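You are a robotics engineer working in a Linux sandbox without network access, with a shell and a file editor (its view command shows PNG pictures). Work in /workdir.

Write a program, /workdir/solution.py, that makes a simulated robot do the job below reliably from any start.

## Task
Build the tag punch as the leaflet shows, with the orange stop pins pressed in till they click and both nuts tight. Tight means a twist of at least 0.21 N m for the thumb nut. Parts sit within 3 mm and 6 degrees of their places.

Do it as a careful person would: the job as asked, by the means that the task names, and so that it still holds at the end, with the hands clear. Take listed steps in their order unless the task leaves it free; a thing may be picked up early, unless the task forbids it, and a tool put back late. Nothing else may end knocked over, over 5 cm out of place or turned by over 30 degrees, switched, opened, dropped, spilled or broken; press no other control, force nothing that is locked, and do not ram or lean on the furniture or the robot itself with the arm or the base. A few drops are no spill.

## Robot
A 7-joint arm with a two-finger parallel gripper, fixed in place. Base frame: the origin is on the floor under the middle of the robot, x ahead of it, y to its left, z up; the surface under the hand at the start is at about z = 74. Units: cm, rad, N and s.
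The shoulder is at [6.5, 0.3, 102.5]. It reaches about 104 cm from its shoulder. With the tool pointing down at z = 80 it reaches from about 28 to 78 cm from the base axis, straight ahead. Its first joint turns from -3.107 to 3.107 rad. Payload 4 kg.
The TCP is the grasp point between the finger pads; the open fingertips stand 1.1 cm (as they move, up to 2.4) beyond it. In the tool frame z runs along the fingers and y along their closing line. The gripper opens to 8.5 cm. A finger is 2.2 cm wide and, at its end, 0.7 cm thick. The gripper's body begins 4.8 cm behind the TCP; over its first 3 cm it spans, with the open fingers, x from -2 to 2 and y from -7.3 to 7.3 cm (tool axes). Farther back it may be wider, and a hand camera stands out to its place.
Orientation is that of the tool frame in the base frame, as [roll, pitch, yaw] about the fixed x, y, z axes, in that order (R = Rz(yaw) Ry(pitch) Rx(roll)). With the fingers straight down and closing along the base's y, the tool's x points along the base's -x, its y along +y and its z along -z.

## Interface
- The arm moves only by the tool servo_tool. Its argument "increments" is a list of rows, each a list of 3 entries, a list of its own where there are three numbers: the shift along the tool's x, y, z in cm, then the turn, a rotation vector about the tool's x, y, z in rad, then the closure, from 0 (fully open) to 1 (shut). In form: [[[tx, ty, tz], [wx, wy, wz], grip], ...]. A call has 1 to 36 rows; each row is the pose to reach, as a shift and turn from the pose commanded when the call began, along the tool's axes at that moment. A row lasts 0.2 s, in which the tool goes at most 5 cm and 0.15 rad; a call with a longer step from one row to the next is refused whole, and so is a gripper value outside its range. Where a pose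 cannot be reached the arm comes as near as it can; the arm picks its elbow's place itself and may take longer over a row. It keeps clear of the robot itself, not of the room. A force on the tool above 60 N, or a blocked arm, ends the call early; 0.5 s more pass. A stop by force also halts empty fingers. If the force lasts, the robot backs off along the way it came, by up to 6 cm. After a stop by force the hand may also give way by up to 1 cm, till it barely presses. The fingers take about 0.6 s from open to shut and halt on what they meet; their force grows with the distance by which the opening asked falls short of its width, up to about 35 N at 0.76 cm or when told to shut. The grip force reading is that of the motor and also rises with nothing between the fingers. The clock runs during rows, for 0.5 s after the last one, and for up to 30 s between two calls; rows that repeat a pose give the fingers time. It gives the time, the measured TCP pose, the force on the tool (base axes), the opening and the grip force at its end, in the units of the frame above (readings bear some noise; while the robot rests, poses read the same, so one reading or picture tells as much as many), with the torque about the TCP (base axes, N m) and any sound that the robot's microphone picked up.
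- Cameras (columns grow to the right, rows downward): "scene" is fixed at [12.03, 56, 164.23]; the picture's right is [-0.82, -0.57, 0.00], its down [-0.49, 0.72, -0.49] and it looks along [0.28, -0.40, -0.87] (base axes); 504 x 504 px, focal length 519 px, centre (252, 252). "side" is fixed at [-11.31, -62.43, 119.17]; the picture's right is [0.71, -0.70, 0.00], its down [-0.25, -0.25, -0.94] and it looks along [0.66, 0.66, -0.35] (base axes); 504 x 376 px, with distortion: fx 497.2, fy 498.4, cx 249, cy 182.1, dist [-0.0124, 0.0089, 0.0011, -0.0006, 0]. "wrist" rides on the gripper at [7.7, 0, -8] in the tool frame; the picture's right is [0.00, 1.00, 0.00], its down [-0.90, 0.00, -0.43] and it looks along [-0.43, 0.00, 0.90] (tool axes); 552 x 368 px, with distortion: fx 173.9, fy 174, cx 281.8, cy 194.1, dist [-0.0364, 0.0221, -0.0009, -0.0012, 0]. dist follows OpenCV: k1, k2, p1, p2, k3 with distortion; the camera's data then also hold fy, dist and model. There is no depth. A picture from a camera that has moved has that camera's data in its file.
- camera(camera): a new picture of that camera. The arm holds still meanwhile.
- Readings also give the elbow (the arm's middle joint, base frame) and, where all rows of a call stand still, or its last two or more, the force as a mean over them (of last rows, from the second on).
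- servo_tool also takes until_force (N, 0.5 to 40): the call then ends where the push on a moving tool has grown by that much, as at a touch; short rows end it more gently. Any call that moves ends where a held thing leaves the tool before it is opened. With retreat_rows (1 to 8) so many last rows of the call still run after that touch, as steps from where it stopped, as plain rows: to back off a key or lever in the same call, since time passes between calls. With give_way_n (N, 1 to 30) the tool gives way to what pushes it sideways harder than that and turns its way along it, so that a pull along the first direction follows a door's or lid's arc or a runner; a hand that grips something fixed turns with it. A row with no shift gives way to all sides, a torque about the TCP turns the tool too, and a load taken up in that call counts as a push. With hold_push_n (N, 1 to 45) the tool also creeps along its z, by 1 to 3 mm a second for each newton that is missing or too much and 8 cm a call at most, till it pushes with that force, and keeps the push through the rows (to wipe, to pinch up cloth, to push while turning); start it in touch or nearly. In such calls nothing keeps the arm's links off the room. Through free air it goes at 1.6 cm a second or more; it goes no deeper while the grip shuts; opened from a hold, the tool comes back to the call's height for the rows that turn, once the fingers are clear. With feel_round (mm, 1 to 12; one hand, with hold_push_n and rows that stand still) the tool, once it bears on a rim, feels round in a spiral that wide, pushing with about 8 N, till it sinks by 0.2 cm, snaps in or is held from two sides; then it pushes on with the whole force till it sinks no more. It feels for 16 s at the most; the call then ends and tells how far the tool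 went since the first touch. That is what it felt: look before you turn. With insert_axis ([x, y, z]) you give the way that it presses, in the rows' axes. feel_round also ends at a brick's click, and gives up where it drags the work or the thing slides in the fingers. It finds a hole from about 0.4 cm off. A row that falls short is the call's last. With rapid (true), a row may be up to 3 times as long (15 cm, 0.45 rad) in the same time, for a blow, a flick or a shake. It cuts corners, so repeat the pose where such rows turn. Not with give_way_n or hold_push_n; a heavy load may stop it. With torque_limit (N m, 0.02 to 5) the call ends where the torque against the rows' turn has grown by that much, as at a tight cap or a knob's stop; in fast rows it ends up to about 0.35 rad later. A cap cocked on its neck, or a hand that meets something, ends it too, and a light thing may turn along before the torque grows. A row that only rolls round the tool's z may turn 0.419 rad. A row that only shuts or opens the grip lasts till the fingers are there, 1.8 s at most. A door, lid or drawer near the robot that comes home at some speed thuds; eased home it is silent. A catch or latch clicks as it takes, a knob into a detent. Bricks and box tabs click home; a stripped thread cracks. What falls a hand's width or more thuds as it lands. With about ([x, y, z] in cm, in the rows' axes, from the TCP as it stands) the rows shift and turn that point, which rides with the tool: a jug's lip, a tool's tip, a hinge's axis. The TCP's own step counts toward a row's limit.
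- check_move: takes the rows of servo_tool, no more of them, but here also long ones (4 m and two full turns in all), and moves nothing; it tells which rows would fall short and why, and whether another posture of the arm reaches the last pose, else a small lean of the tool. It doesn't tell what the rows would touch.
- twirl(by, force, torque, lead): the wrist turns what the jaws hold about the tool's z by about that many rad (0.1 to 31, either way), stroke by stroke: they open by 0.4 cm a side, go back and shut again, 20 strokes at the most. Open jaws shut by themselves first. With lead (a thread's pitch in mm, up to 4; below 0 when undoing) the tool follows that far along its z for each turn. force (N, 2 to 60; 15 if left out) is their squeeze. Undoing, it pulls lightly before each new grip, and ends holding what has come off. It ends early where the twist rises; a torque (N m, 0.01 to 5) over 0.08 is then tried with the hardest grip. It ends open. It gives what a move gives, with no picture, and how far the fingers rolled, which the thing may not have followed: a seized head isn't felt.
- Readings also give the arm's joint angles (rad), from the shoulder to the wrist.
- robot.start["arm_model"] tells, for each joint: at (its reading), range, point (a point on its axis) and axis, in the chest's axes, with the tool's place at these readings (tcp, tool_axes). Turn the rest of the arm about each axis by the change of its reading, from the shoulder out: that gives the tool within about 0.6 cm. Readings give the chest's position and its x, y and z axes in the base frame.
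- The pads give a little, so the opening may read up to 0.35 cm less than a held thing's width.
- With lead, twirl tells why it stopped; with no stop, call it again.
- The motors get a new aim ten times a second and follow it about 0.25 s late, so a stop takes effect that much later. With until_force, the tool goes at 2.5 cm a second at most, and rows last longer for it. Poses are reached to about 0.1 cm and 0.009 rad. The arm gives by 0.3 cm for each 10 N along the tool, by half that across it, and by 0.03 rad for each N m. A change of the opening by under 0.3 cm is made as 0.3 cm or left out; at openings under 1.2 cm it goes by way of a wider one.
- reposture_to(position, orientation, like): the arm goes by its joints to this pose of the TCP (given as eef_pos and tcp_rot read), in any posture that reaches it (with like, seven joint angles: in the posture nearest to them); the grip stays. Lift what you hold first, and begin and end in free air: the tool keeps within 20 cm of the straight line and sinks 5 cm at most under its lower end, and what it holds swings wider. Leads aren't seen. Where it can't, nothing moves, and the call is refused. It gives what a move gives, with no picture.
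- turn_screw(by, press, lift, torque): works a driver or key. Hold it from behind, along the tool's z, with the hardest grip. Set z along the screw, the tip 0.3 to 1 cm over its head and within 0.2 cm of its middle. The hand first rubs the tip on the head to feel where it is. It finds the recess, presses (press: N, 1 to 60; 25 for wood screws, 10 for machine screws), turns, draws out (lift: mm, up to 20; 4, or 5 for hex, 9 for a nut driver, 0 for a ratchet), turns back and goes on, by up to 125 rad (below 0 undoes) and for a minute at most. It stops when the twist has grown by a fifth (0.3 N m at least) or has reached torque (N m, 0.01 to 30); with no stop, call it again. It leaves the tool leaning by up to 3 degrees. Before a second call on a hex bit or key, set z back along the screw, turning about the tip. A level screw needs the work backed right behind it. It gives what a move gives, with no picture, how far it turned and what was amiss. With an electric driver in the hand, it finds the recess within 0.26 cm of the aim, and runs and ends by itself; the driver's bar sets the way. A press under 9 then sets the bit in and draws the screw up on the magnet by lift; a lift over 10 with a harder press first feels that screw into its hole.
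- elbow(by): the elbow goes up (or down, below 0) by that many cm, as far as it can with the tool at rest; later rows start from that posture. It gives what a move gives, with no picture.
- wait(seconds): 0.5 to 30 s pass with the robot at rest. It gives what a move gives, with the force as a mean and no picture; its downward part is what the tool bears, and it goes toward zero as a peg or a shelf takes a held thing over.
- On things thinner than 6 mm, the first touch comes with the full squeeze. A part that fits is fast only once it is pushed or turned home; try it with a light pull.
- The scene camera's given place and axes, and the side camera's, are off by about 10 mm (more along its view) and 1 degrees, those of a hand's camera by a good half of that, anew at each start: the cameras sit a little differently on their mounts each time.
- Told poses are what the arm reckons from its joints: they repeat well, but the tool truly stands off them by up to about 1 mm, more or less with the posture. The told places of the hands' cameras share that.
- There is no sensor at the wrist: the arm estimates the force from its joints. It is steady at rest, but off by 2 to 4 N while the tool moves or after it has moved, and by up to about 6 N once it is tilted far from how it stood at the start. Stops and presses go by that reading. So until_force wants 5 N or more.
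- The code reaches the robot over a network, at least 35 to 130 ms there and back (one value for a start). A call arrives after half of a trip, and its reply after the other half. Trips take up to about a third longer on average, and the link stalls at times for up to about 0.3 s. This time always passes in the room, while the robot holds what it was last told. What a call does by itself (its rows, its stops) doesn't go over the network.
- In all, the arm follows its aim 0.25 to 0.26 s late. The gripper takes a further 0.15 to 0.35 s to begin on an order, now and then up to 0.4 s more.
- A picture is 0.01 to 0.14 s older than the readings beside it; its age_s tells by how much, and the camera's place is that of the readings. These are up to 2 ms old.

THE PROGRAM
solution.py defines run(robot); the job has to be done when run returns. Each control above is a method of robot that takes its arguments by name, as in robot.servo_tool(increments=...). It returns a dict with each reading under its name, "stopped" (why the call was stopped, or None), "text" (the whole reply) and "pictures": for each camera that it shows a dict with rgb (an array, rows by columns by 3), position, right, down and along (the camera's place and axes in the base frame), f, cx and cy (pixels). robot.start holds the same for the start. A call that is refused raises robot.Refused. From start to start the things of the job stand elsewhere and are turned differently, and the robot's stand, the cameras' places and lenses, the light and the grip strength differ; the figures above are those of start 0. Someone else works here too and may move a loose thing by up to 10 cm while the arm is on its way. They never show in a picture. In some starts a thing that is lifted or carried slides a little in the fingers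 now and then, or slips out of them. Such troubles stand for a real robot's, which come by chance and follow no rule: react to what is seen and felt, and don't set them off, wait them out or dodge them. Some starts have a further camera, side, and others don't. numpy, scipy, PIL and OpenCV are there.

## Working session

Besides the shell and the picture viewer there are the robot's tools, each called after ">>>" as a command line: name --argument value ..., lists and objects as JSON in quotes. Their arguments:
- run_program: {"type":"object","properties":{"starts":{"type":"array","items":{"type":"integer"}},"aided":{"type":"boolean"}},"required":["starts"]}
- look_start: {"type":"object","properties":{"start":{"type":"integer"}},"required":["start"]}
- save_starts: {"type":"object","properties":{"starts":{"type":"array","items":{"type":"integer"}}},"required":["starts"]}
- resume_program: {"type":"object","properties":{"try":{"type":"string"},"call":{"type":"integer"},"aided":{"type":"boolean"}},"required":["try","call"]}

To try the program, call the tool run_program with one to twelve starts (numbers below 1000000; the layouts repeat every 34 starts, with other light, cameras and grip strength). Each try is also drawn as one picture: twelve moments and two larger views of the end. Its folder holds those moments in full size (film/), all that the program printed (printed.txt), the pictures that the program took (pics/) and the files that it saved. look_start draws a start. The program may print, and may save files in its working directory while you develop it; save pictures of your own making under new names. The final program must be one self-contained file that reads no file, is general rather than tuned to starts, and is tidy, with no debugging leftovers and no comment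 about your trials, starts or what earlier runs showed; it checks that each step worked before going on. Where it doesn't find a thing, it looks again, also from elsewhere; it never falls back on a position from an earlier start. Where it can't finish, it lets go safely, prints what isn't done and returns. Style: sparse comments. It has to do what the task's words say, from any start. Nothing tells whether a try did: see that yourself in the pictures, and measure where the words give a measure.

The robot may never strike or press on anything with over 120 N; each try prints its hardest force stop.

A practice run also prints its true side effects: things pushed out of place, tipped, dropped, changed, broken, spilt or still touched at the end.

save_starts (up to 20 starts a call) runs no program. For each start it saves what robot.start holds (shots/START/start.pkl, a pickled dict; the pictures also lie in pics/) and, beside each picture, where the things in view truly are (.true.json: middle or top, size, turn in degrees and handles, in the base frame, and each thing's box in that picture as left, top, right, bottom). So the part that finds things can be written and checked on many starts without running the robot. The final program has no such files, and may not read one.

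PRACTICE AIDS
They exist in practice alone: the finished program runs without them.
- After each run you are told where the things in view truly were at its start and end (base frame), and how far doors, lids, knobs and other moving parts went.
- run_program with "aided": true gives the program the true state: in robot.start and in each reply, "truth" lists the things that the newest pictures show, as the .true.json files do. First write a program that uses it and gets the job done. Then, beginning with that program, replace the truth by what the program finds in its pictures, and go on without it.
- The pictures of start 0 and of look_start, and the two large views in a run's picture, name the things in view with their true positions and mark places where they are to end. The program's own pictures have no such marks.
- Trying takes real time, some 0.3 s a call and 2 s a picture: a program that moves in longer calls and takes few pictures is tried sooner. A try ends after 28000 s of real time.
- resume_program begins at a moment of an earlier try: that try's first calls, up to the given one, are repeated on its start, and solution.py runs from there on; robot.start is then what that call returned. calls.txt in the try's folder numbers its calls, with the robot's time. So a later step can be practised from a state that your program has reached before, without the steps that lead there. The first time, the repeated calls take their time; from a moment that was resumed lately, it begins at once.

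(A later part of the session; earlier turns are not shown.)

```bash
cd /workdir && ls -la . src && wc -l src/*.py *.py
```

```text
.:
total 120
drwxr-xr-x  9 agent agent 4096 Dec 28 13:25 .
drwxr-xr-x 22 root  root  4096 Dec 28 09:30 ..
drwxr-xr-x  2 agent agent 4096 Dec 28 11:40 __pycache__
-rw-r--r--  1 agent agent 1300 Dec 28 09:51 g1.py
-rw-r--r--  1 agent agent  592 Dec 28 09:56 g2.py
-rw-r--r--  1 agent agent 2705 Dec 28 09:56 g3.py
-rw-r--r--  1 agent agent  832 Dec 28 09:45 mont.py
-rw-r--r--  1 agent agent  681 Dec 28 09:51 p_base.pkl
drwxr-xr-x  2 agent agent 4096 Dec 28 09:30 pics
drwxr-xr-x 28 agent agent 4096 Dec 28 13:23 runs
drwxr-xr-x 36 agent agent 4096 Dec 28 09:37 shots
-rw-r--r--  1 agent agent  673 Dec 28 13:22 solution.py
drwxr-xr-x  2 agent agent 4096 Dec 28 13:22 src
drwxr-xr-x  3 agent agent 4096 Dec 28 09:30 start0
-rw-r--r--  1 agent agent 1497 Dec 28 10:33 t1.py
-rw-r--r--  1 agent agent  958 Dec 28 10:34 t2.py
-rw-r--r--  1 agent agent 1321 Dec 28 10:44 t3.py
-rw-r--r--  1 agent agent 3338 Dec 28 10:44 t4.py
-rw-r--r--  1 agent agent  723 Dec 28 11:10 t5.py
-rw-r--r--  1 agent agent  237 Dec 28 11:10 t6.py
-rw-r--r--  1 agent agent 2202 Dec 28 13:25 t7.py
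-rw-r--r--  1 agent agent  277 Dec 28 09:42 truth.py
drwxr-xr-x  2 agent agent 4096 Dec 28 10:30 v
-rw-r--r--  1 agent agent 7705 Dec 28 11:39 x1.py
-rw-r--r--  1 agent agent 4030 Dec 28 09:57 xe.py
-rw-r--r--  1 agent agent 3305 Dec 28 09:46 xlib.py
-rw-r--r--  1 agent agent 1345 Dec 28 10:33 xt.py
-rw-r--r--  1 agent agent 4047 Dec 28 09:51 xv.py

src:
total 44
drwxr-xr-x 2 agent agent 4096 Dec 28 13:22 .
drwxr-xr-x 9 agent agent 4096 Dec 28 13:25 ..
-rw-r--r-- 1 agent agent 5518 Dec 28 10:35 10_geometry.py
-rw-r--r-- 1 agent agent 4634 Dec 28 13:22 15_parts.py
-rw-r--r-- 1 agent agent 5607 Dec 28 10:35 20_arm.py
-rw-r--r-- 1 agent agent 6529 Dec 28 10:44 30_vision.py
-rw-r--r-- 1 agent agent 1476 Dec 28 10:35 50_room.py
  166 src/10_geometry.py
  105 src/15_parts.py
  124 src/20_arm.py
  133 src/30_vision.py
   35 src/50_room.py
   23 g1.py
   11 g2.py
   34 g3.py
   16 mont.py
   12 solution.py
   24 t1.py
   14 t2.py
   20 t3.py
   36 t4.py
   12 t5.py
    2 t6.py
   36 t7.py
    7 truth.py
  107 x1.py
   64 xe.py
   59 xlib.py
   20 xt.py
   67 xv.py
 1127 total
```

```bash
cd /workdir && cat src/10_geometry.py src/15_parts.py
```

```text
"""Builds the tag punch: finds the parts with the hand camera, then fits them in the leaflet's order."""
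from dataclasses import dataclass, field

import cv2
import numpy as np
from scipy.spatial.transform import Rotation

TABLE = 74.0
UP = np.array([0.0, 0.0, 1.0])


class Setback(Exception):
    """A step did not work out; the text says what was seen or felt."""


# ---------------------------------------------------------------- geometry

def wrap(angle):
    return (angle + np.pi) % (2 * np.pi) - np.pi


def turn(vector):
    return cv2.Rodrigues(np.asarray(vector, float))[0]


def turn_of(matrix):
    return Rotation.from_matrix(matrix).as_rotvec()


def unit(vector):
    return vector / np.maximum(np.linalg.norm(vector, axis=-1, keepdims=True), 1e-9)


def flat(angle):
    return np.array([np.cos(angle), np.sin(angle), 0.0])


def apart(a, b):
    return float(np.hypot(a[0] - b[0], a[1] - b[1]))


class Pose:
    def __init__(self, p=(0, 0, 0), R=None):
        self.p = np.array(p, float)
        self.R = np.eye(3) if R is None else np.array(R, float)

    def __mul__(self, other):
        return Pose(self.at(other.p), self.R @ other.R)

    def at(self, points):
        return np.asarray(points, float) @ self.R.T + self.p

    def local(self, points):
        return (np.asarray(points, float) - self.p) @ self.R

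    def inverse(self):
        return Pose(-self.p @ self.R, self.R.T)

    def moved(self, shift):
        return Pose(self.p + shift, self.R)

    def raised(self, by):
        return self.moved(by * UP)

    @property
    def yaw(self):
        return float(np.arctan2(self.R[1, 0], self.R[0, 0]))

    @property
    def tilt(self):
        return float(np.arccos(np.clip(abs(self.R[2, 2]), 0, 1)))


def level(p, yaw=0.0):
    return Pose(p, turn(yaw * UP))


def between(a, b, step):
    spin = turn_of(a.R.T @ b.R)
    n = int(max(1, np.ceil(np.linalg.norm(b.p - a.p) / step), np.ceil(np.linalg.norm(spin) / 0.14)))
    return [Pose(a.p + (b.p - a.p) * k / n, a.R @ turn(spin * k / n)) for k in range(1, n + 1)]


def hand_axes(heading, lean=0.0):
    """Fingers down, the camera on the side of heading; lean swings the fingers toward that side."""
    return turn(heading * UP) @ np.diag([1.0, -1.0, -1.0]) @ turn([0, lean, 0])


@dataclass
class Solid:
    """A box, or a drum about its z axis."""
    frame: Pose
    half: np.ndarray
    round: bool = False

    def placed(self, pose):
        return Solid(pose * self.frame, self.half, self.round)

    def distance(self, points):
        d = np.abs(self.frame.local(points))
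        if self.round:
            d = np.stack([np.hypot(d[..., 0], d[..., 1]) - self.half[0], d[..., 2] - self.half[2]], -1)
        else:
            d = d - self.half
        return np.linalg.norm(np.maximum(d, 0), axis=-1) + np.minimum(d.max(-1), 0)

    def hides(self, points, eye, swell):
        half, origin = self.half + swell, self.frame.local(eye)
        ray = self.frame.local(points) - origin
        ray[np.abs(ray) < 1e-9] = 1e-9
        a, b = (-half - origin) / ray, (half - origin) / ray
        enter, leave = np.minimum(a, b).max(1), np.maximum(a, b).min(1)
        if self.round:
            square = (ray[:, :2] ** 2).sum(1)
            middle = -(ray[:, :2] @ origin[:2]) / square
            chord = np.sqrt(np.maximum(middle ** 2 - (origin[:2] @ origin[:2] - half[0] ** 2) / square, 0))
            enter, leave = np.maximum(enter, middle - chord), np.minimum(leave, middle + chord)
        return (enter < leave) & (leave > 0) & (enter < 1)

    def skin(self, spacing):
        """Points spread over the surface."""
        counts = np.ceil(2 * self.half / spacing).astype(int) + 1
        if self.round:
            counts[:2] = max(counts[0], 5)
        grid = np.stack(np.meshgrid(*[np.linspace(-1, 1, n) for n in counts]), -1).reshape(-1, 3)
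        grid = grid[np.abs(grid).max(1) > 0.999]
        if self.round:
            grid[:, :2] = unit(grid[:, :2]) * np.abs(grid[:, :2]).max(1, keepdims=True)
        return self.frame.at(grid * self.half)


def box(x, y, z):
    spans = np.sort(np.array([x, y, z], float))
    return Solid(Pose(spans.mean(1)), np.diff(spans).ravel() / 2)


def drum(radius, low, high, x=0.0, y=0.0):
    return Solid(Pose((x, y, (low + high) / 2)), np.array([radius, radius, (high - low) / 2]), True)


def hidden(points, eye, solids, swell):
    out = np.zeros(len(points), bool)
    for solid in solids:
        out |= solid.hides(points, eye, swell)
    return out


def finger_reach(opening):
    """How far the fingertips stand beyond the TCP; they swing on a parallel linkage."""
    return float(np.sqrt(5.715 ** 2 - (opening / 2 - 0.5) ** 2) - 3.27)


def finger_solids(opening):
    tip, gap = finger_reach(opening), opening / 2
    solids = [box((-1.95, 1.95), (-7.2, 7.2), (-10.4, -5.2))]
    for s in (-1, 1):
        solids += [box((-1.1, 1.1), (s * gap, s * (gap + 0.72)), (tip - 3.8, tip)),
                   box((-0.8, 0.8), (s * gap, s * (gap + 1.35)), (tip - 3.8, tip - 0.5)),
                   box((-1.5, 1.5), (s * gap, s * (gap + 3.2)), (tip - 5.2, tip - 3.7)),
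                   box((-1.95, 1.95), (s * min(gap, 1.0), s * min(gap + 4.5, 7.4)), (tip - 7.6, tip - 5.0))]
    return solids


HAND_BODY = [drum(3.9, -16, -10.2), drum(4.7, -34, -16), box((-5.6, -1.9), (-1.8, 1.8), (-12.6, -8.6)),
             box((6.4, 10.1), (-1.6, 1.6), (-12, -8.2)), box((3.7, 6.5), (-0.8, 0.8), (-12.5, -10)),
             box((3.7, 8.3), (-4.7, 4.7), (-17.6, -13.3))]


# ---------------------------------------------------------------- the parts

def circle(x, y, z, radius):
    a = np.linspace(0, 2 * np.pi, int(14 + 16 * radius), endpoint=False)
    return (np.c_[x + radius * np.cos(a), y + radius * np.sin(a), z + 0 * a], np.c_[-np.sin(a), np.cos(a), 0 * a])


def stroke(a, b):
    a, b = np.array(a, float), np.array(b, float)
    n = int(np.ceil(np.linalg.norm(b - a) / 0.35))
    return a + np.outer((np.arange(n) + 0.5) / n, b - a), np.tile(unit(b - a), (n, 1))


@dataclass(eq=False)
class Kind:
    """A part's shape, from the middle of its underside. The first solid is the one that is gripped."""
    name: str
    colour: str
    solids: list
    holes: list = ()
    plain: bool = False  # top and sides look alike, so that only the outline shows well

    def __post_init__(self):
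        self.body = self.solids[0]
        self.round = self.body.round
        self.width = 2 * self.body.half[1]
        self.height = self.body.frame.p[2] + self.body.half[2]

    def edges(self, eye):
        """Points and tangents of the edges that show best from eye, in the part's own frame."""
        side = 1 if eye[2] > self.body.frame.p[2] else -1
        face = self.body.frame.p[2] + side * self.body.half[2]
        curves = [circle(x, y, face, radius) for x, y, radius in self.holes]
        for solid in self.solids:
            (x, y, z), (a, b, c) = solid.frame.p, solid.half
            near, far = z + side * c, z - side * c
            if solid.round:
                toward = np.arctan2(eye[1] - y, eye[0] - x)
                spread = np.arccos(min(1.0, a / max(apart(eye, (x, y)), 1e-6)))
                points, tangents = circle(x, y, near, a)
                curves.append((points, tangents))
                if self.plain or c > 3 * a:
                    flanks = [np.array([x, y, 0]) + a * flat(toward + s * spread) for s in (-1, 1)]
                    curves += [stroke(p + near * UP, p + far * UP) for p in flanks if spread > 0.5]
                    facing = (points - (x, y, near)) @ flat(toward) > a * np.cos(spread)
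                    curves.append((points[facing] + (far - near) * UP, tangents[facing]))
            else:
                corners = np.array([(a, b), (-a, b), (-a, -b), (a, -b), (a, b)]) + (x, y)
                facing = [eye[1] > y + b, eye[0] < x - a, eye[1] < y - b, eye[0] > x + a]
                for p, q, faces in zip(corners, corners[1:], facing):
                    at = far if self.plain and faces else near
                    curves.append(stroke((*p, at), (*q, at)))
        points, tangents = (np.vstack(part) for part in zip(*curves))
        shown = ~hidden(points, eye, self.solids, -0.03)
        return points[shown], tangents[shown]


POSTS = (-7.8, 7.8)
POCKETS = (-4.2, 0.0, 4.2)
PIN_HOLES = ((-4.0, 3.7), (4.0, 3.7))
BASE_TOP, POST_TOP, STUD_TOP = 2.2, 9.9, 12.15


def ring(name, colour, radius, height, bore, plain=False):
    return Kind(name, colour, [drum(radius, 0, height)], [(0, 0, bore)], plain)


def plate(name, colour, height, bore=None, plain=False):
    holes = [(x, 0, 0.64) for x in POSTS] + [(x, 0, bore) for x in POCKETS if bore]
    return Kind(name, colour, [box((-9.7, 9.7), (-2, 2), (0, height))], holes, plain)


BASE = Kind("base", "grey", [box((-10, 10), (-4.0, 5.2), (0, BASE_TOP))]
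            + [drum(0.6, BASE_TOP, POST_TOP, x) for x in POSTS]
            + [drum(0.29, STUD_TOP - 0.1, STUD_TOP, x) for x in POSTS],
            [(x, 0, 0.84) for x in POCKETS] + [(x, y, 0.33) for x, y in PIN_HOLES])
BUTTON = ring("die button", "black", 0.8, 1.8, 0.37, plain=True)
COLLAR = ring("spacer collar", "yellow", 1.17, 0.8, 0.67)
SPRING = ring("rubber spring", "red", 1.36, 2.4, 0.7, plain=True)
WASHER = ring("washer", "grey", 1.17, 0.4, 0.46)
NUT = ring("thumb nut", "yellow", 1.46, 1.5, 0.47)
PIN = Kind("stop pin", "orange", [drum(0.68, 0.8, 2.6), drum(0.28, 0, 0.8)], plain=True)
PUNCH = Kind("hole punch", "grey", [drum(0.62, 3.9, 4.75), drum(0.25, 0, 3.9)])
DIE_PLATE = plate("die plate", "grey", 0.8, 0.86)
STRIPPER = plate("stripper plate", "yellow", 0.8, 0.36)
PUNCH_PLATE = plate("punch plate", "black", 0.8, 0.32, plain=True)
HEAD_PLATE = plate("head plate", "blue", 1.2)
BLOCK = Kind("pin block", "wood", [box((-11.5, 11.5), (-2.2, 2.2), (0, 4.4))])
LEAFLET = Kind("leaflet", "white", [box((-21, 21), (0, 29.7), (-0.3, 0))])


@dataclass(eq=False)
class Thing:
    kind: Kind
    pose: Pose

    @property
    def solids(self):
        return [solid.placed(self.pose) for solid in self.kind.solids]

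    @property
    def middle(self):
        return self.pose.at(self.kind.body.frame.p)
```

```bash
cd /workdir && cat src/20_arm.py src/30_vision.py src/50_room.py
```

```text
# ---------------------------------------------------------------- the arm

class Arm:
    """Moves the tool in base coordinates and keeps the arm in its elbow-up posture."""
    UPPER, FORE, HAND = 42.08, 31.43, 30.95
    MOST_TWIST = 2.75

    def __init__(self, robot):
        self.robot = robot
        self.shoulder = np.array(robot.start["chest position"]) + [*robot.start["arm_model"]["point"][0][:2], 0]
        self.read(robot.start)
        self.aim = self.pose
        self.closure = float(np.clip(1 - self.opening / 8.5, 0, 1))

    def read(self, reply):
        self.reply = reply
        self.pose = Pose(reply["eef_pos"], Rotation.from_euler("xyz", reply["tcp_rot"]).as_matrix())
        self.opening = reply["opening"]
        self.force = np.array(reply["wrist_force"])

    def heard(self, sound):
        return sound in self.reply["text"].lower()

    def polar(self, p):
        d = np.asarray(p)[:2] - self.shoulder[:2]
        return float(np.arctan2(d[1], d[0])), float(np.hypot(*d))

    def point(self, azimuth, radius, z):
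        return np.array([*(self.shoulder + radius * flat(azimuth))[:2], z])

    def twist(self, pose):
        return wrap(pose.yaw - self.polar(pose.p)[0])

    def stretch(self, pose):
        return float(np.linalg.norm(pose.p - self.HAND * pose.R[:, 2] - self.shoulder))

    def reaches(self, pose):
        return 25.2 < self.stretch(pose) < 72.3 and abs(self.twist(pose)) < self.MOST_TWIST - pose.tilt

    def drawn_in(self, pose):
        """The pose, shifted toward or away from the shoulder till the arm reaches it."""
        outward = flat(self.polar(pose.p)[0])
        for _ in range(80):
            stretch = self.stretch(pose)
            if 25.2 < stretch < 72.3:
                break
            pose = pose.moved(outward * (0.5 if stretch < 50 else -0.5))
        return pose

    def posture(self, pose):
        azimuth, radius = self.polar(pose.p - self.HAND * pose.R[:, 2])
        d = np.clip(self.stretch(pose), 24.5, 73.4)
        elbow = np.arccos((d * d - self.UPPER ** 2 - self.FORE ** 2) / (2 * self.UPPER * self.FORE))
        shoulder = np.arcsin(min(1, radius / d)) - np.arcsin(self.FORE * np.sin(elbow) / d)
        return [azimuth, shoulder, 0.0, elbow, 0.0, np.pi - shoulder - elbow, self.twist(pose)]

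    def unwind(self, pose):
        self.read(self.robot.reposture_to(position=pose.p.tolist(), like=[float(q) for q in self.posture(pose)],
                                          orientation=Rotation.from_matrix(pose.R).as_euler("xyz").tolist()))
        self.aim = pose

    def follow(self, poses, touching=False, **options):
        """Runs one row per pose; tells whether the last one was reached."""
        while poses:
            rows = []
            for pose in poses[:36]:
                spin = turn_of(self.aim.R.T @ pose.R)
                if np.linalg.norm(spin) > 2.8:
                    break
                rows.append([self.aim.local(pose.p).tolist(), spin.tolist(), self.closure])
            self.read(self.robot.servo_tool(increments=rows, **options))
            self.aim, poses = poses[len(rows) - 1], poses[len(rows):]
            miss, spin = self.pose.p - self.aim.p, turn_of(self.aim.R.T @ self.pose.R)
            if self.reply["stopped"] or "out of reach" in self.reply["text"]:
                self.aim = self.pose
                return False
            if not touching:
                # The commanded pose is not told, so its estimate is drawn toward the measured one.
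                far = np.linalg.norm(miss) > 0.15 or np.linalg.norm(spin) > 0.012
                gain = 1.0 if far else 0.15
                self.aim = Pose(self.aim.p + gain * miss, self.aim.R @ turn(gain * spin))
                if np.linalg.norm(miss) > 1.0 or np.linalg.norm(spin) > 0.05:
                    return False
        return True

    def line(self, goal, step=2.5, rest=0, **options):
        return self.follow(between(self.aim, goal, step) + [goal] * rest, **options)

    def move(self, goal, **options):
        if not self.line(goal, **options):
            raise Setback("the arm stopped short of its aim")

    def shaft(self, pose, z):
        """Poses from this one up to the height z: straight up as far as the arm reaches, then inward."""
        n = int(np.ceil(max(z - pose.p[2], 0) / 2.5))
        return [pose] + [self.drawn_in(pose.raised((z - pose.p[2]) * k / n)) for k in range(1, n + 1)]

    def arc(self, start, goal):
        """Poses along an arc about the shoulder, the hand turning the way that the last joint allows."""
        def split(pose):
            return (np.array([*self.polar(pose.p), pose.p[2], self.twist(pose)]),
                    turn_of(hand_axes(pose.yaw).T @ pose.R))
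        (a, lean_a), (b, lean_b) = split(start), split(goal)
        d = b - a
        length = np.linalg.norm([d[0] * max(a[1], b[1]), d[1], d[2]])
        n = int(np.ceil(max(1, length / 3.5, (abs(d[0] + d[3]) + np.linalg.norm(lean_b - lean_a)) / 0.135)))
        poses = []
        for k in np.arange(1, n + 1) / n:
            azimuth, radius, z, twist = a + d * k
            axes = hand_axes(azimuth + twist) @ turn(lean_a + (lean_b - lean_a) * k)
            poses.append(self.drawn_in(Pose(self.point(azimuth, radius, z), axes)))
        return poses

    def run(self, poses):
        rows = []
        for a, b in zip([self.aim] + poses, poses):
            rows += between(a, b, 4.0)
        return self.follow(rows)

    def jaws(self, opening):
        self.closure = float(np.clip(1 - opening / 8.5, 0, 1))
        self.follow([self.aim], touching=True)


# ---------------------------------------------------------------- pictures

class Camera:
    """The hand camera; mount is how it really sits, against its told place."""

    def __init__(self, robot, arm):
        self.robot, self.arm = robot, arm
        self.mount = Pose()
        self.to_hand = told_place(robot.start["pictures"]["wrist"]).inverse() * arm.pose

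    def look(self):
        return View(self.robot.camera(camera="wrist")["pictures"]["wrist"], self, self.arm.opening)


def told_place(picture):
    u, _, vt = np.linalg.svd(np.array([picture["right"], picture["down"], picture["along"]]).T)
    return Pose(picture["position"], u @ vt)


class View:
    def __init__(self, picture, camera, opening):
        self.camera = camera
        # Blur mixes light, not pixel values, so edges are found in linear light.
        self.light = cv2.GaussianBlur((np.asarray(picture["rgb"], np.float32) / 255) ** 2.2, (0, 0), 0.5)
        self.image = 255 * self.light ** (1 / 2.2)
        self.told = told_place(picture)
        self.hand = self.told * camera.to_hand
        self.fingers = [solid.placed(self.hand) for solid in finger_solids(opening)]
        self.focus = np.array([picture["f"], picture.get("fy", picture["f"])])
        self.centre = np.array([picture["cx"], picture["cy"]]) - 0.5
        self.dist = np.array(picture.get("dist", np.zeros(5)), float)

    @property
    def eye(self):
        return self.told * self.camera.mount

    def pixels(self, local):
        depth = np.maximum(local[..., 2], 1e-3)
        x, y = np.clip(local[..., 0] / depth, -3, 3), np.clip(local[..., 1] / depth, -3, 3)
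        k1, k2, p1, p2 = self.dist[:4]
        r = x * x + y * y
        bulge = 1 + k1 * r + k2 * r * r
        return np.stack([x * bulge + 2 * p1 * x * y + p2 * (r + 2 * x * x),
                         y * bulge + p1 * (r + 2 * y * y) + 2 * p2 * x * y], -1) * self.focus + self.centre

    def project(self, points):
        return self.pixels(self.eye.local(points))

    def inside(self, pixels, border=2):
        return ((pixels > border) & (pixels < np.array(self.image.shape[1::-1]) - 1 - border)).all(-1)

    def sample(self, pixels, layer=None, smooth=cv2.INTER_LINEAR):
        return cv2.remap(self.image if layer is None else layer, pixels.astype(np.float32), None, smooth)

    def edges(self, kind, pose, others):
        """The visible edge points of a part, and their normals in the picture."""
        eye = self.eye.p
        points, tangents = kind.edges(pose.local(eye))
        points, tangents = pose.at(points), tangents @ pose.R.T
        pixels = self.project(points)
        shown = self.inside(pixels, 5) & ~hidden(points, eye, self.fingers, 0.1) & ~hidden(points, eye, others, -0.02)
        along = unit(self.project(points + 0.01 * tangents) - pixels)
        return points[shown], (along[:, ::-1] * (1, -1))[shown]

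    def nearest_edges(self, pixels, normals, reach):
        """Offsets along the normals to the best edge within reach, and its contrast."""
        steps = np.arange(-reach - 1, reach + 1.01, 0.25)
        profile = self.sample(pixels[:, None] + steps[:, None] * normals[:, None], self.light, cv2.INTER_CUBIC)
        profile *= 116 / (np.abs(profile).mean(1, keepdims=True) + 0.004) ** 0.55
        slope = np.linalg.norm(profile[:, 4:] - profile[:, :-4], axis=2)
        before, here, after, offsets = slope[:, :-4], slope[:, 2:-2], slope[:, 4:], steps[4:-4]
        peaks = here * (here >= slope[:, 1:-3]) * (here >= slope[:, 3:-1])
        best = np.arange(len(pixels)), np.argmax(np.sqrt(peaks) * np.exp(-0.5 * (offsets / reach) ** 2), 1)
        bend = np.minimum(before[best] - 2 * here[best] + after[best], -1e-6)
        return offsets[best[1]] + 0.5 * np.clip(0.5 * (before[best] - after[best]) / bend, -1, 1), peaks[best]


def nudged(pose, step):
    return pose * Pose(step[:3], turn(step[3:6]))


def align(kind, pose, views, span, others=()):
    """Slides a part over the table, by up to span, to where its edges match the pictures best."""
    steps = np.linspace(-span, span, 2 * int(span / 0.1) + 1)
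    shifts = np.stack(np.meshgrid(steps, steps, [0.0]), -1).reshape(-1, 3)
    score = np.zeros(len(shifts))
    for view in views:
        points, normals = view.edges(kind, pose, others)
        if len(points):
            pixels = view.project(points + shifts[:, None])
            slope = np.linalg.norm(view.sample(pixels + 0.7 * normals) - view.sample(pixels - 0.7 * normals), axis=2)
            score += np.sqrt(np.minimum(slope, 60)).sum(1)
    return pose.moved(shifts[np.argmax(score)])


def fit(kind, pose, views, slack, others=(), reaches=(3, 2, 1.5, 1.5), pivot=(0, 0, 0), calibrate=False):
    """Fits a part's edges to the pictures. slack is how far it may shift and turn about pivot, on its own axes.

    Gives the pose and the share of its edges that the pictures bear out."""
    camera, hinge = views[0].camera, Pose(pivot)
    scale = np.r_[slack, [1.0] * 3 + [0.03] * 3 if calibrate else []]
    start, mount, state, support = pose * hinge, camera.mount, np.zeros(len(scale)), 0.0

    def poses(x):
        x = x * scale
        return nudged(start, x) * hinge.inverse(), nudged(mount, x[6:]) if calibrate else mount

    for reach in reaches:
        pose, camera.mount = poses(state)
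        varied = [poses(state + 1e-3 * axis) for axis in np.eye(len(scale))]
        rows = []
        for view in views:
            points, normals = view.edges(kind, pose, others)
            if len(points):
                pixels, own = view.project(points), pose.local(points)
                slopes = [((view.pixels((view.told * m).local(p.at(own))) - pixels) * normals).sum(1) / 1e-3
                          for p, m in varied]
                rows.append(np.column_stack([*view.nearest_edges(pixels, normals, reach), *slopes]))
        if sum(map(len, rows)) < 8:
            return pose, 0.0
        rows = np.vstack(rows)
        offsets, contrast, slopes = rows[:, 0], rows[:, 1], rows[:, 2:]
        step = np.zeros(len(scale))
        for _ in range(6):
            miss = offsets - slopes @ step
            weight = np.clip((contrast - 5) / 25, 0, 1) / (1 + (miss / (reach / 5)) ** 2) / 0.4 ** 2
            step = np.linalg.solve(slopes.T * weight @ slopes + np.eye(len(scale)), slopes.T * weight @ offsets - state)
        state = state + step
        support = float(np.mean((np.abs(offsets - slopes @ step) < 0.7) & (contrast > 9)))
    pose, camera.mount = poses(state)
    return pose, support


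# ---------------------------------------------------------------- keeping clear

CRUISE = 95.5


class Obstacles:
    """What the hand has to keep clear of, as a cloud of points."""

    def __init__(self, things):
        self.points = np.vstack([np.zeros((0, 3))] + [solid.skin(1.2 if thing.kind is LEAFLET else 0.6)
                                                      for thing in things for solid in thing.solids])

    def room(self, hand, opening, load=()):
        """The least gap around the hand. The fingertips may come close to what lies under them."""
        fingers = [solid.placed(Pose((0, 0, -0.4))) for solid in finger_solids(opening)[1:]]
        body = finger_solids(opening)[:1] + HAND_BODY
        local = hand.local(self.points)
        local = local[(np.abs(local[:, :2]) < 14).all(1) & (local[:, 2] < 10) & (local[:, 2] > -38)]
        least = 3.0
        for solids, spare in ((fingers, 0.0), (body, 0.2), (load, 0.0)):
            for solid in solids:
                frame = hand * solid.frame
                least = min(least, frame.p[2] - np.abs(frame.R[2]) @ solid.half - TABLE + 0.6 - 6 * spare,
                            solid.distance(local).min(initial=9) - spare)
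        return least

    def least_room(self, hands, opening, load=(), enough=0.0):
        least = 3.0
        for hand in hands:
            least = min(least, self.room(hand, opening, load))
            if least < enough:
                break
        return least
```

```bash
cd /workdir && cat x1.py xt.py t7.py truth.py solution.py mont.py
```

```text
from xt import *
class X:
    def __init__(s,robot,state=None):
        if 'arm_model' not in robot.start or 'wrist' not in robot.start.get('pictures',{}):
            st=pickle.load(open('/workdir/shots/0/start.pkl','rb')); s.cam=fake_camera(st); s.arm=s.cam.arm; s.cam.robot=s.arm.robot=robot
            s.arm.read(robot.wait(seconds=.5)); s.arm.aim=s.arm.pose
        else:
            s.arm=Arm(robot); s.cam=Camera(robot,s.arm)
        s.robot=robot; s.cam.mount=Pose([0.461,0.116,0.518],turn([-0.002,0.0004,0.0146]))
        T=lambda k,x,y,z=74,a=0: Thing(k,level((x,y,z),np.radians(a)))
        s.base=Thing(BASE,level((46.39,12.347,74),-1.854))
        s.loose=[T(BUTTON,43.3,25.9),T(BUTTON,36.8,5.5),T(BUTTON,35.8,11.7),T(PIN,55.5,-9.9,77.2),T(PIN,60.2,-10.4,77.2),T(DIE_PLATE,39,40.4,75.2,3),T(COLLAR,42.2,30.1),T(COLLAR,50.3,31.3),T(STRIPPER,39.2,-19.2,75.2,15),T(SPRING,58.4,5.5),T(SPRING,58.4,12.5),T(PUNCH_PLATE,38.6,48.2,75.2,3),T(PUNCH,29.9,-1.4),T(PUNCH,36.9,-8.1),T(PUNCH,52.7,-1.5),T(HEAD_PLATE,49.6,-29.8,75,-31),T(WASHER,57.5,40.2,75.1),T(WASHER,57.2,34.2,75.1),T(NUT,29.0,12.95),T(NUT,58.5,18.5)]
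        s.fix=[T(BLOCK,51,-9.4,74,-6),Thing(LEAFLET,level((64.5,19.5,74),-1.626)*Pose(R=turn([1.05,0,0])))]
        s.done=[]; s.held=None; s.log=[]; s.ims=[]
        if state:
            d=pickle.load(open(state,'rb')); K={k.name:k for k in globals().values() if isinstance(k,Kind)}
            U=lambda t:Thing(K[t[0]],Pose(*t[1:]))
            s.base=U(d['base']); s.loose=[U(t) for t in d['loose']]; s.done=[U(t) for t in d['done']]; s.held=d['held'] and U(d['held']); s.arm.closure=d['closure']
    def save(s,name):
        P=lambda t:(t.kind.name,t.pose.p,t.pose.R)
        pickle.dump(dict(base=P(s.base),loose=[P(t) for t in s.loose],done=[P(t) for t in s.done],held=s.held and P(s.held),closure=s.arm.closure),open(name+'.pkl','wb'))
        print('saved',name,'t',s.arm.reply['t'])
    def finish(s):
        pickle.dump(s.log,open('log.pkl','wb'))
        if s.ims: show(s.ims,6,'fits.png')
    def all(s): return [s.base]+s.loose+s.fix+s.done
    def look(s,tag):
        pic=s.robot.camera(camera='wrist')['pictures']['wrist']; s.log.append(dict(tag=tag,pic=pic,last={k:v for k,v in s.arm.reply.items() if k!='pictures'}))
        return View(pic,s.cam,s.arm.opening)
    def begin(s):
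        a=s.arm; a.run(a.shaft(a.aim,112)); a.unwind(Pose(a.point(0,42,108),hand_axes(0)))
    def travel(s,goal):
        a=s.arm; ob=Obstacles(s.all())
        for z in (CRUISE,101,107):
            up,down=a.shaft(a.aim,z),a.shaft(goal,z); arc=a.arc(up[-1],down[-1])
            if ob.least_room(arc,a.opening,enough=1.5)>=1.5: break
        assert a.run(up[1:]+arc+down[::-1][1:]+[goal]),extra(a.reply)
    def grasp(s,t,heading,low,lean=0):
        R=hand_axes(heading,lean); return Pose(t.pose.p+low*UP-finger_reach(t.kind.width)*R[:,2],R)
    def pick(s,kind,low,gap=.7,lean=0,free=False):
        a=s.arm; t=next(t for t in s.loose if t.kind is kind); s.loose.remove(t); ob=Obstacles(s.all()); w=kind.width+2*gap
        oth=[x for o in s.all() for x in o.solids]
        best=[]
        for h in (np.arange(24)*np.pi/12 if kind.round else t.pose.yaw+np.array([0,np.pi])):
            g=s.grasp(t,h,low,lean)
            if a.reaches(g): best.append((min(ob.least_room(a.shaft(g,92)[::2],w),1.5)-.2*abs(a.twist(g))-2*hidden(t.middle[None],g.at([7.7,0,-8]),oth,.5)[0],h))
        sc,h=max(best); a.jaws(w); vs=[]
        for back,up in ((5,8),(0,2.5+kind.height-low)):
            g=s.grasp(t,h,low,lean).raised(up).moved(-back*flat(h)*(up>5)*(kind.round))
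            if not vs: s.travel(g.raised(0 if not back else 4))
            else: a.move(g.raised(2)); a.move(g,rest=1)
            vs.append(s.look(kind.name))
            if len(vs)==1: t.pose=align(kind,t.pose,vs,.6,oth)
            t.pose,sup=fit(kind,t.pose,vs,[.3,.3,.3 if free else .01]+([.2,.2] if free else [1e-3]*2)+[.05],oth,reaches=(6,5,4,3,2,1.5) if free else (3,2,1.5,1.5))
            if not kind.round: h=t.pose.yaw+(0 if abs(wrap(h-t.pose.yaw))<1 else np.pi)
        g=s.grasp(t,h,low,lean)
        if free: g=t.pose*s.grasp(Thing(kind,Pose()),h-t.pose.yaw,low)
        a.move(g,step=1,rest=1); v=s.look(kind.name+' at')
        p,sup2=fit(kind,t.pose,[v],[.1,.1,.005,1e-3,1e-3,.02],oth); s.ims.append(overlay(v,[(kind,p)],oth,300))
        a.jaws(0); rel=a.pose.inverse()*p
        if kind.round: rel=Pose(rel.p,hand_axes(0,lean).T)
        print('pick',kind.name,f'room {sc:.1f} sup {sup:.2f} {sup2:.2f} d',(p.p-t.pose.p)[:2],'open',a.opening,'rel',rel.p,'F',a.force)
        s.held=Thing(kind,rel); a.move(a.aim.raised(4),step=.7); s.inhand('lift')
    def inhand(s,tag,v=None,keep=False):
        v=v or s.look(tag); k=s.held.kind; oth=[x for o in s.done+[s.base] for x in o.solids]
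        p,sup=fit(k,v.hand*s.held.pose,[v],[.15,.15,.005,.02,.02,.02],oth,pivot=k.body.frame.p)
        rel=v.hand.inverse()*p; s.ims.append(overlay(v,[(k,p)],oth,300))
        print('  ',tag,'inhand',rel.p,'turn',turn_of(s.held.pose.R.T@rel.R),f'sup {sup:.2f} open',s.arm.opening)
        if keep: s.held.pose=rel
    def see_base(s,v):
        oth=[x for o in s.done+s.loose for x in o.solids]+([x.placed(v.hand) for x in s.held.solids] if s.held else [])
        p,sup=fit(BASE,s.base.pose,[v],[.2,.2,.003,1e-4,1e-4,.02],oth)
        print('   base',s.base.pose.local(p.p)[:2],round(p.yaw-s.base.pose.yaw,4),round(sup,2)); s.base.pose=p
    def hand_for(s,xyz,yaw):
        return s.base.pose*level(xyz,yaw)*s.held.pose.inverse()
    def at(s): return s.base.pose.local((s.arm.pose*s.held.pose).p)
    def hover(s,xyz,yaw,above=(3,.5)):
        if not s.held.kind.round:
            g=s.hand_for(xyz,yaw).raised(3.5); s.travel(g.moved(7*s.base.pose.R[:,1])); s.see_base(s.look('aside'))
            s.arm.move(s.hand_for(xyz,yaw).raised(3.5)); s.arm.move(s.hand_for(xyz,yaw).raised(.5),step=1,rest=1); return s.inhand('hover')
        for i,h in enumerate(above):
            g=s.hand_for(xyz,yaw).raised(h)
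            s.travel(g) if i==0 else s.arm.move(g,step=1,rest=1)
            v=s.look('hover'); s.see_base(v)
        s.inhand('hover',v)
    def down(s,xyz,yaw,dz,step=.15):
        s.arm.line(s.hand_for(xyz,yaw).raised(dz),step=step,rest=1,touching=True); return s.at()-xyz
    def probe(s,xyz,yaw,span,n,deep=.22,seed=0):
        rs=np.random.RandomState(seed); out=[]
        for i in range(n):
            d=np.r_[rs.uniform(-span,span,2),0]; g=s.hand_for(xyz+d,yaw)
            s.arm.follow([Pose([*s.arm.aim.p[:2],g.p[2]+.3],g.R)]*2+[g.raised(.3)]*2,touching=True)
            s.arm.follow([g.raised(z) for z in (.15,.05,-.05,-.15,-deep)],touching=True); out.append([*(s.at()-xyz)*10,s.arm.force[2]])
        s.arm.line(s.hand_for(xyz+d,yaw).raised(.4),touching=True)
        for o in sorted(out,key=lambda o:o[2]): print('(%.1f %.1f z%.1f F%.0f)'%tuple(o),end=' ')
        print()
    def release(s,seat,yaw,gap=.5):
        a=s.arm; a.jaws(s.held.kind.width+2*gap); t=Thing(s.held.kind,s.base.pose*level(seat,yaw)); s.held=None
        a.move(a.aim.raised(3),step=1); a.run(a.shaft(a.aim,max(a.aim.p[2]+2,91))); v=s.look('done'); oth=[x for o in s.done+[s.base] for x in o.solids]
        p,sup=fit(t.kind,t.pose,[v],[.1,.1,.1,.01,.01,.01],oth); s.ims.append(overlay(v,[(t.kind,p)],oth,300)); s.done.append(t)
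        print('   done',t.pose.local(p.p),round(sup,2))
    def slide(s,xyz,yaw,to,step=.5,tag='dn'):
        out=[]
        for dz in np.r_[np.arange(0,to,-step),to]:
            r=s.down(xyz,yaw,dz,.25); out.append('%.1f:(%.1f %.1f %.1f)F%.0f,%.0f,%.0f'%(dz,r[0]*10,r[1]*10,(r[2]-dz)*10,*s.arm.force))
            if r[2]-dz>.3: break
        print('  ',tag,*out); return r[2]-dz<=.3
import glob,pickle,sys,types
for _f in sorted(glob.glob('/workdir/src/[1-8]*.py')): exec(compile(open(_f).read(),_f,'exec'))
sys.path.insert(0,'/workdir')
np.set_printoptions(precision=3,suppress=True,linewidth=170)
def extra(L):
    return [l[:200] for l in L['text'].split('\n') if l.split(':')[0] not in ('t','eef_pos','tcp_rot','wrist_force','ft_torque','opening','gripper_force','joint angles','elbow','chest position','chest axes') and not l.startswith('joints allow')]
def fake_camera(start):
    if not isinstance(start,dict): start=pickle.load(open(f'/workdir/shots/{start}/start.pkl','rb'))
    r=types.SimpleNamespace(start=start); return Camera(r,Arm(r))
def overlay(view,items,others=(),size=420,pad=10):
    U=[view.project(view.edges(k,p,others)[0]) for k,p in items]; u=np.vstack(U)
    if not len(u): return np.zeros((50,50,3),np.uint8)
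    lo=np.clip(u.min(0)-pad,0,None).astype(int); hi=np.minimum(u.max(0)+pad,[552,368]).astype(int)
    S=min(12,size/max(hi-lo))
    im=np.clip(255*(view.image[lo[1]:hi[1],lo[0]:hi[0],::-1]/255)**.8,0,255).astype(np.uint8)
    im=cv2.resize(im,None,fx=S,fy=S,interpolation=cv2.INTER_CUBIC)
    for w in (u-lo+.5)*S: cv2.circle(im,(int(w[0]),int(w[1])),1,(255,0,255),-1)
    return im
def show(ims,cols=4,out='/workdir/v/o.png',labels=None):
    import mont; mont.mont(ims,out,cols,1,labels)
from xt import *
import truth, matplotlib; matplotlib.use('Agg'); import matplotlib.pyplot as plt
K={k.name:k for k in globals().copy().values() if isinstance(k,Kind)}; K['punch base']=BASE
def true_things(s):
    out=[]
    for t in truth.load(s%34):
        k=K.get(t['name'])
        if k is None: continue
        c=np.array(t['centre']); y=np.radians(t['yaw'])
        p=level((c[0],c[1],74),y)*Pose((0,-.6,0)) if k is BASE else level(c-[0,0,t['size'][2]/2],y)
        out.append(Thing(k,p))
    return out
def survey(s,r='019'):
    d=pickle.load(open(f'runs/{r}_start{s}/survey.pkl','rb')); cam=fake_camera(d['start']); return cam,[View(p,cam,8.5) for p in d['pics']]
if __name__=='__main__':
  data={}
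  for s in (1,2,3,4,5,6,8,10,16):
    cam,vs=survey(s); T=true_things(s); b=T[0]
    p,sup=fit(BASE,b.pose,vs,[.1,.1,.1,.003,.003,.01],reaches=(8,6,4,3,2,1.5,1.5),calibrate=True)
    tabs=[]
    for v in vs:
        im=v.light; g=(im[...,1]>1.35*im[...,0])&(im[...,1]>1.2*im[...,2])&(im[...,1]>.04); tab=np.median(im[g],0); tabs.append(tab)
        def add(n,P):
            u=v.project(P); ok=v.inside(u)&~hidden(P,v.eye.p,v.fingers,.2)
            if ok.any(): data.setdefault(n,[]).append(np.log((v.sample(u[ok][None],v.light)[0]+.002)/tab))
        for t in T:
            k=t.kind
            if k is HEAD_PLATE and abs(t.pose.p[2]-75.2)>.3 and abs(t.pose.p[2]-74)>.1: continue
            add(k.name,t.pose.at(circle(0,0,k.height,(k.width/2+k.holes[0][2])/2 if k.holes else .2)[0][::3] if k.round else [(x,y,k.height) for x in (-6,-2,2,6) for y in (-1.2,1.2)]))
        data.setdefault('table',[]).append(np.log((im[g][::400]+.002)/tab))
    t=np.array(tabs); print(s,round(sup,2),cam.mount.p,turn_of(cam.mount.R),np.log(t[:,0]/t[:,1]).mean().round(2),np.log(t[:,2]/t[:,1]).mean().round(2),t[:,1].min().round(2),t[:,1].max().round(2))
  f,ax=plt.subplots(1,2,figsize=(18,9))
  for i,(n,d) in enumerate(data.items()):
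    d=np.vstack(d); a,b,l=d[:,0]-d[:,1],d[:,2]-d[:,1],d[:,1]; c=plt.cm.tab20(i*3%20)
    ax[0].scatter(a,b,s=5,color=c,label=n); ax[1].scatter(a,l,s=5,color=c)
  ax[0].legend(markerscale=4); ax[0].grid(); ax[1].grid(); plt.tight_layout(); plt.savefig('v/o.png',dpi=90)
import json,glob
def load(s):
    out=[]
    for f in sorted(glob.glob(f'/workdir/shots/{s}/pics/*.true.json')):
        for t in json.load(open(f))['things']:
            if not any(o['name']==t['name'] and o['centre']==t['centre'] for o in out): out.append(t)
    return out
import sys; sys.path.insert(0,'/workdir')
from xt import *
def run(robot):
    a=Arm(robot); log=[]
    a.run(a.shaft(a.aim,110))
    poses=[Pose(a.point(az,38,108),hand_axes(az)) for az in np.radians([-45,-12,21,54,87])]+[Pose(a.point(az,56,108),hand_axes(az,.45)) for az in np.radians([87,54,21,-12,-45])]
    az=a.polar(a.aim.p)[0]
    a.unwind(Pose(a.point(az,42,110),hand_axes(az))); t=a.reply['t']
    for p in poses:
        ok=a.run(a.arc(a.aim,p)+[p]); log.append(robot.camera(camera='wrist')['pictures']['wrist'])
        if not ok: print(extra(a.reply))
    pickle.dump(dict(start=robot.start,pics=log),open('survey.pkl','wb')); print(t,a.reply['joint angles'])
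import sys,cv2,numpy as np
def mont(ims,out,cols=2,scale=1.5,labels=None):
    o=[]
    for i,im in enumerate(ims):
        im=cv2.resize(im,None,fx=scale,fy=scale,interpolation=cv2.INTER_CUBIC)
        if labels is not None: cv2.putText(im,str(labels[i]),(4,16),0,.5,(0,255,255),1,cv2.LINE_AA)
        o.append(im)
    H=max(x.shape[0] for x in o);W=max(x.shape[1] for x in o)
    o=[np.pad(x,((0,H-x.shape[0]),(0,W-x.shape[1]),(0,0))) for x in o]
    while len(o)%cols: o.append(o[0]*0)
    cv2.imwrite(out,np.vstack([np.hstack(o[i:i+cols]) for i in range(0,len(o),cols)]))
if __name__=='__main__':
    d=sys.argv[1]; cols=int(sys.argv[2]); sc=float(sys.argv[3]); ks=sys.argv[4:]
    import glob
    fs=[glob.glob(f'{d}/pics/{int(k):03d}_*.png')[0] for k in ks]
    mont([cv2.imread(f) for f in fs],'/workdir/v/o.png',cols,sc,ks)
```

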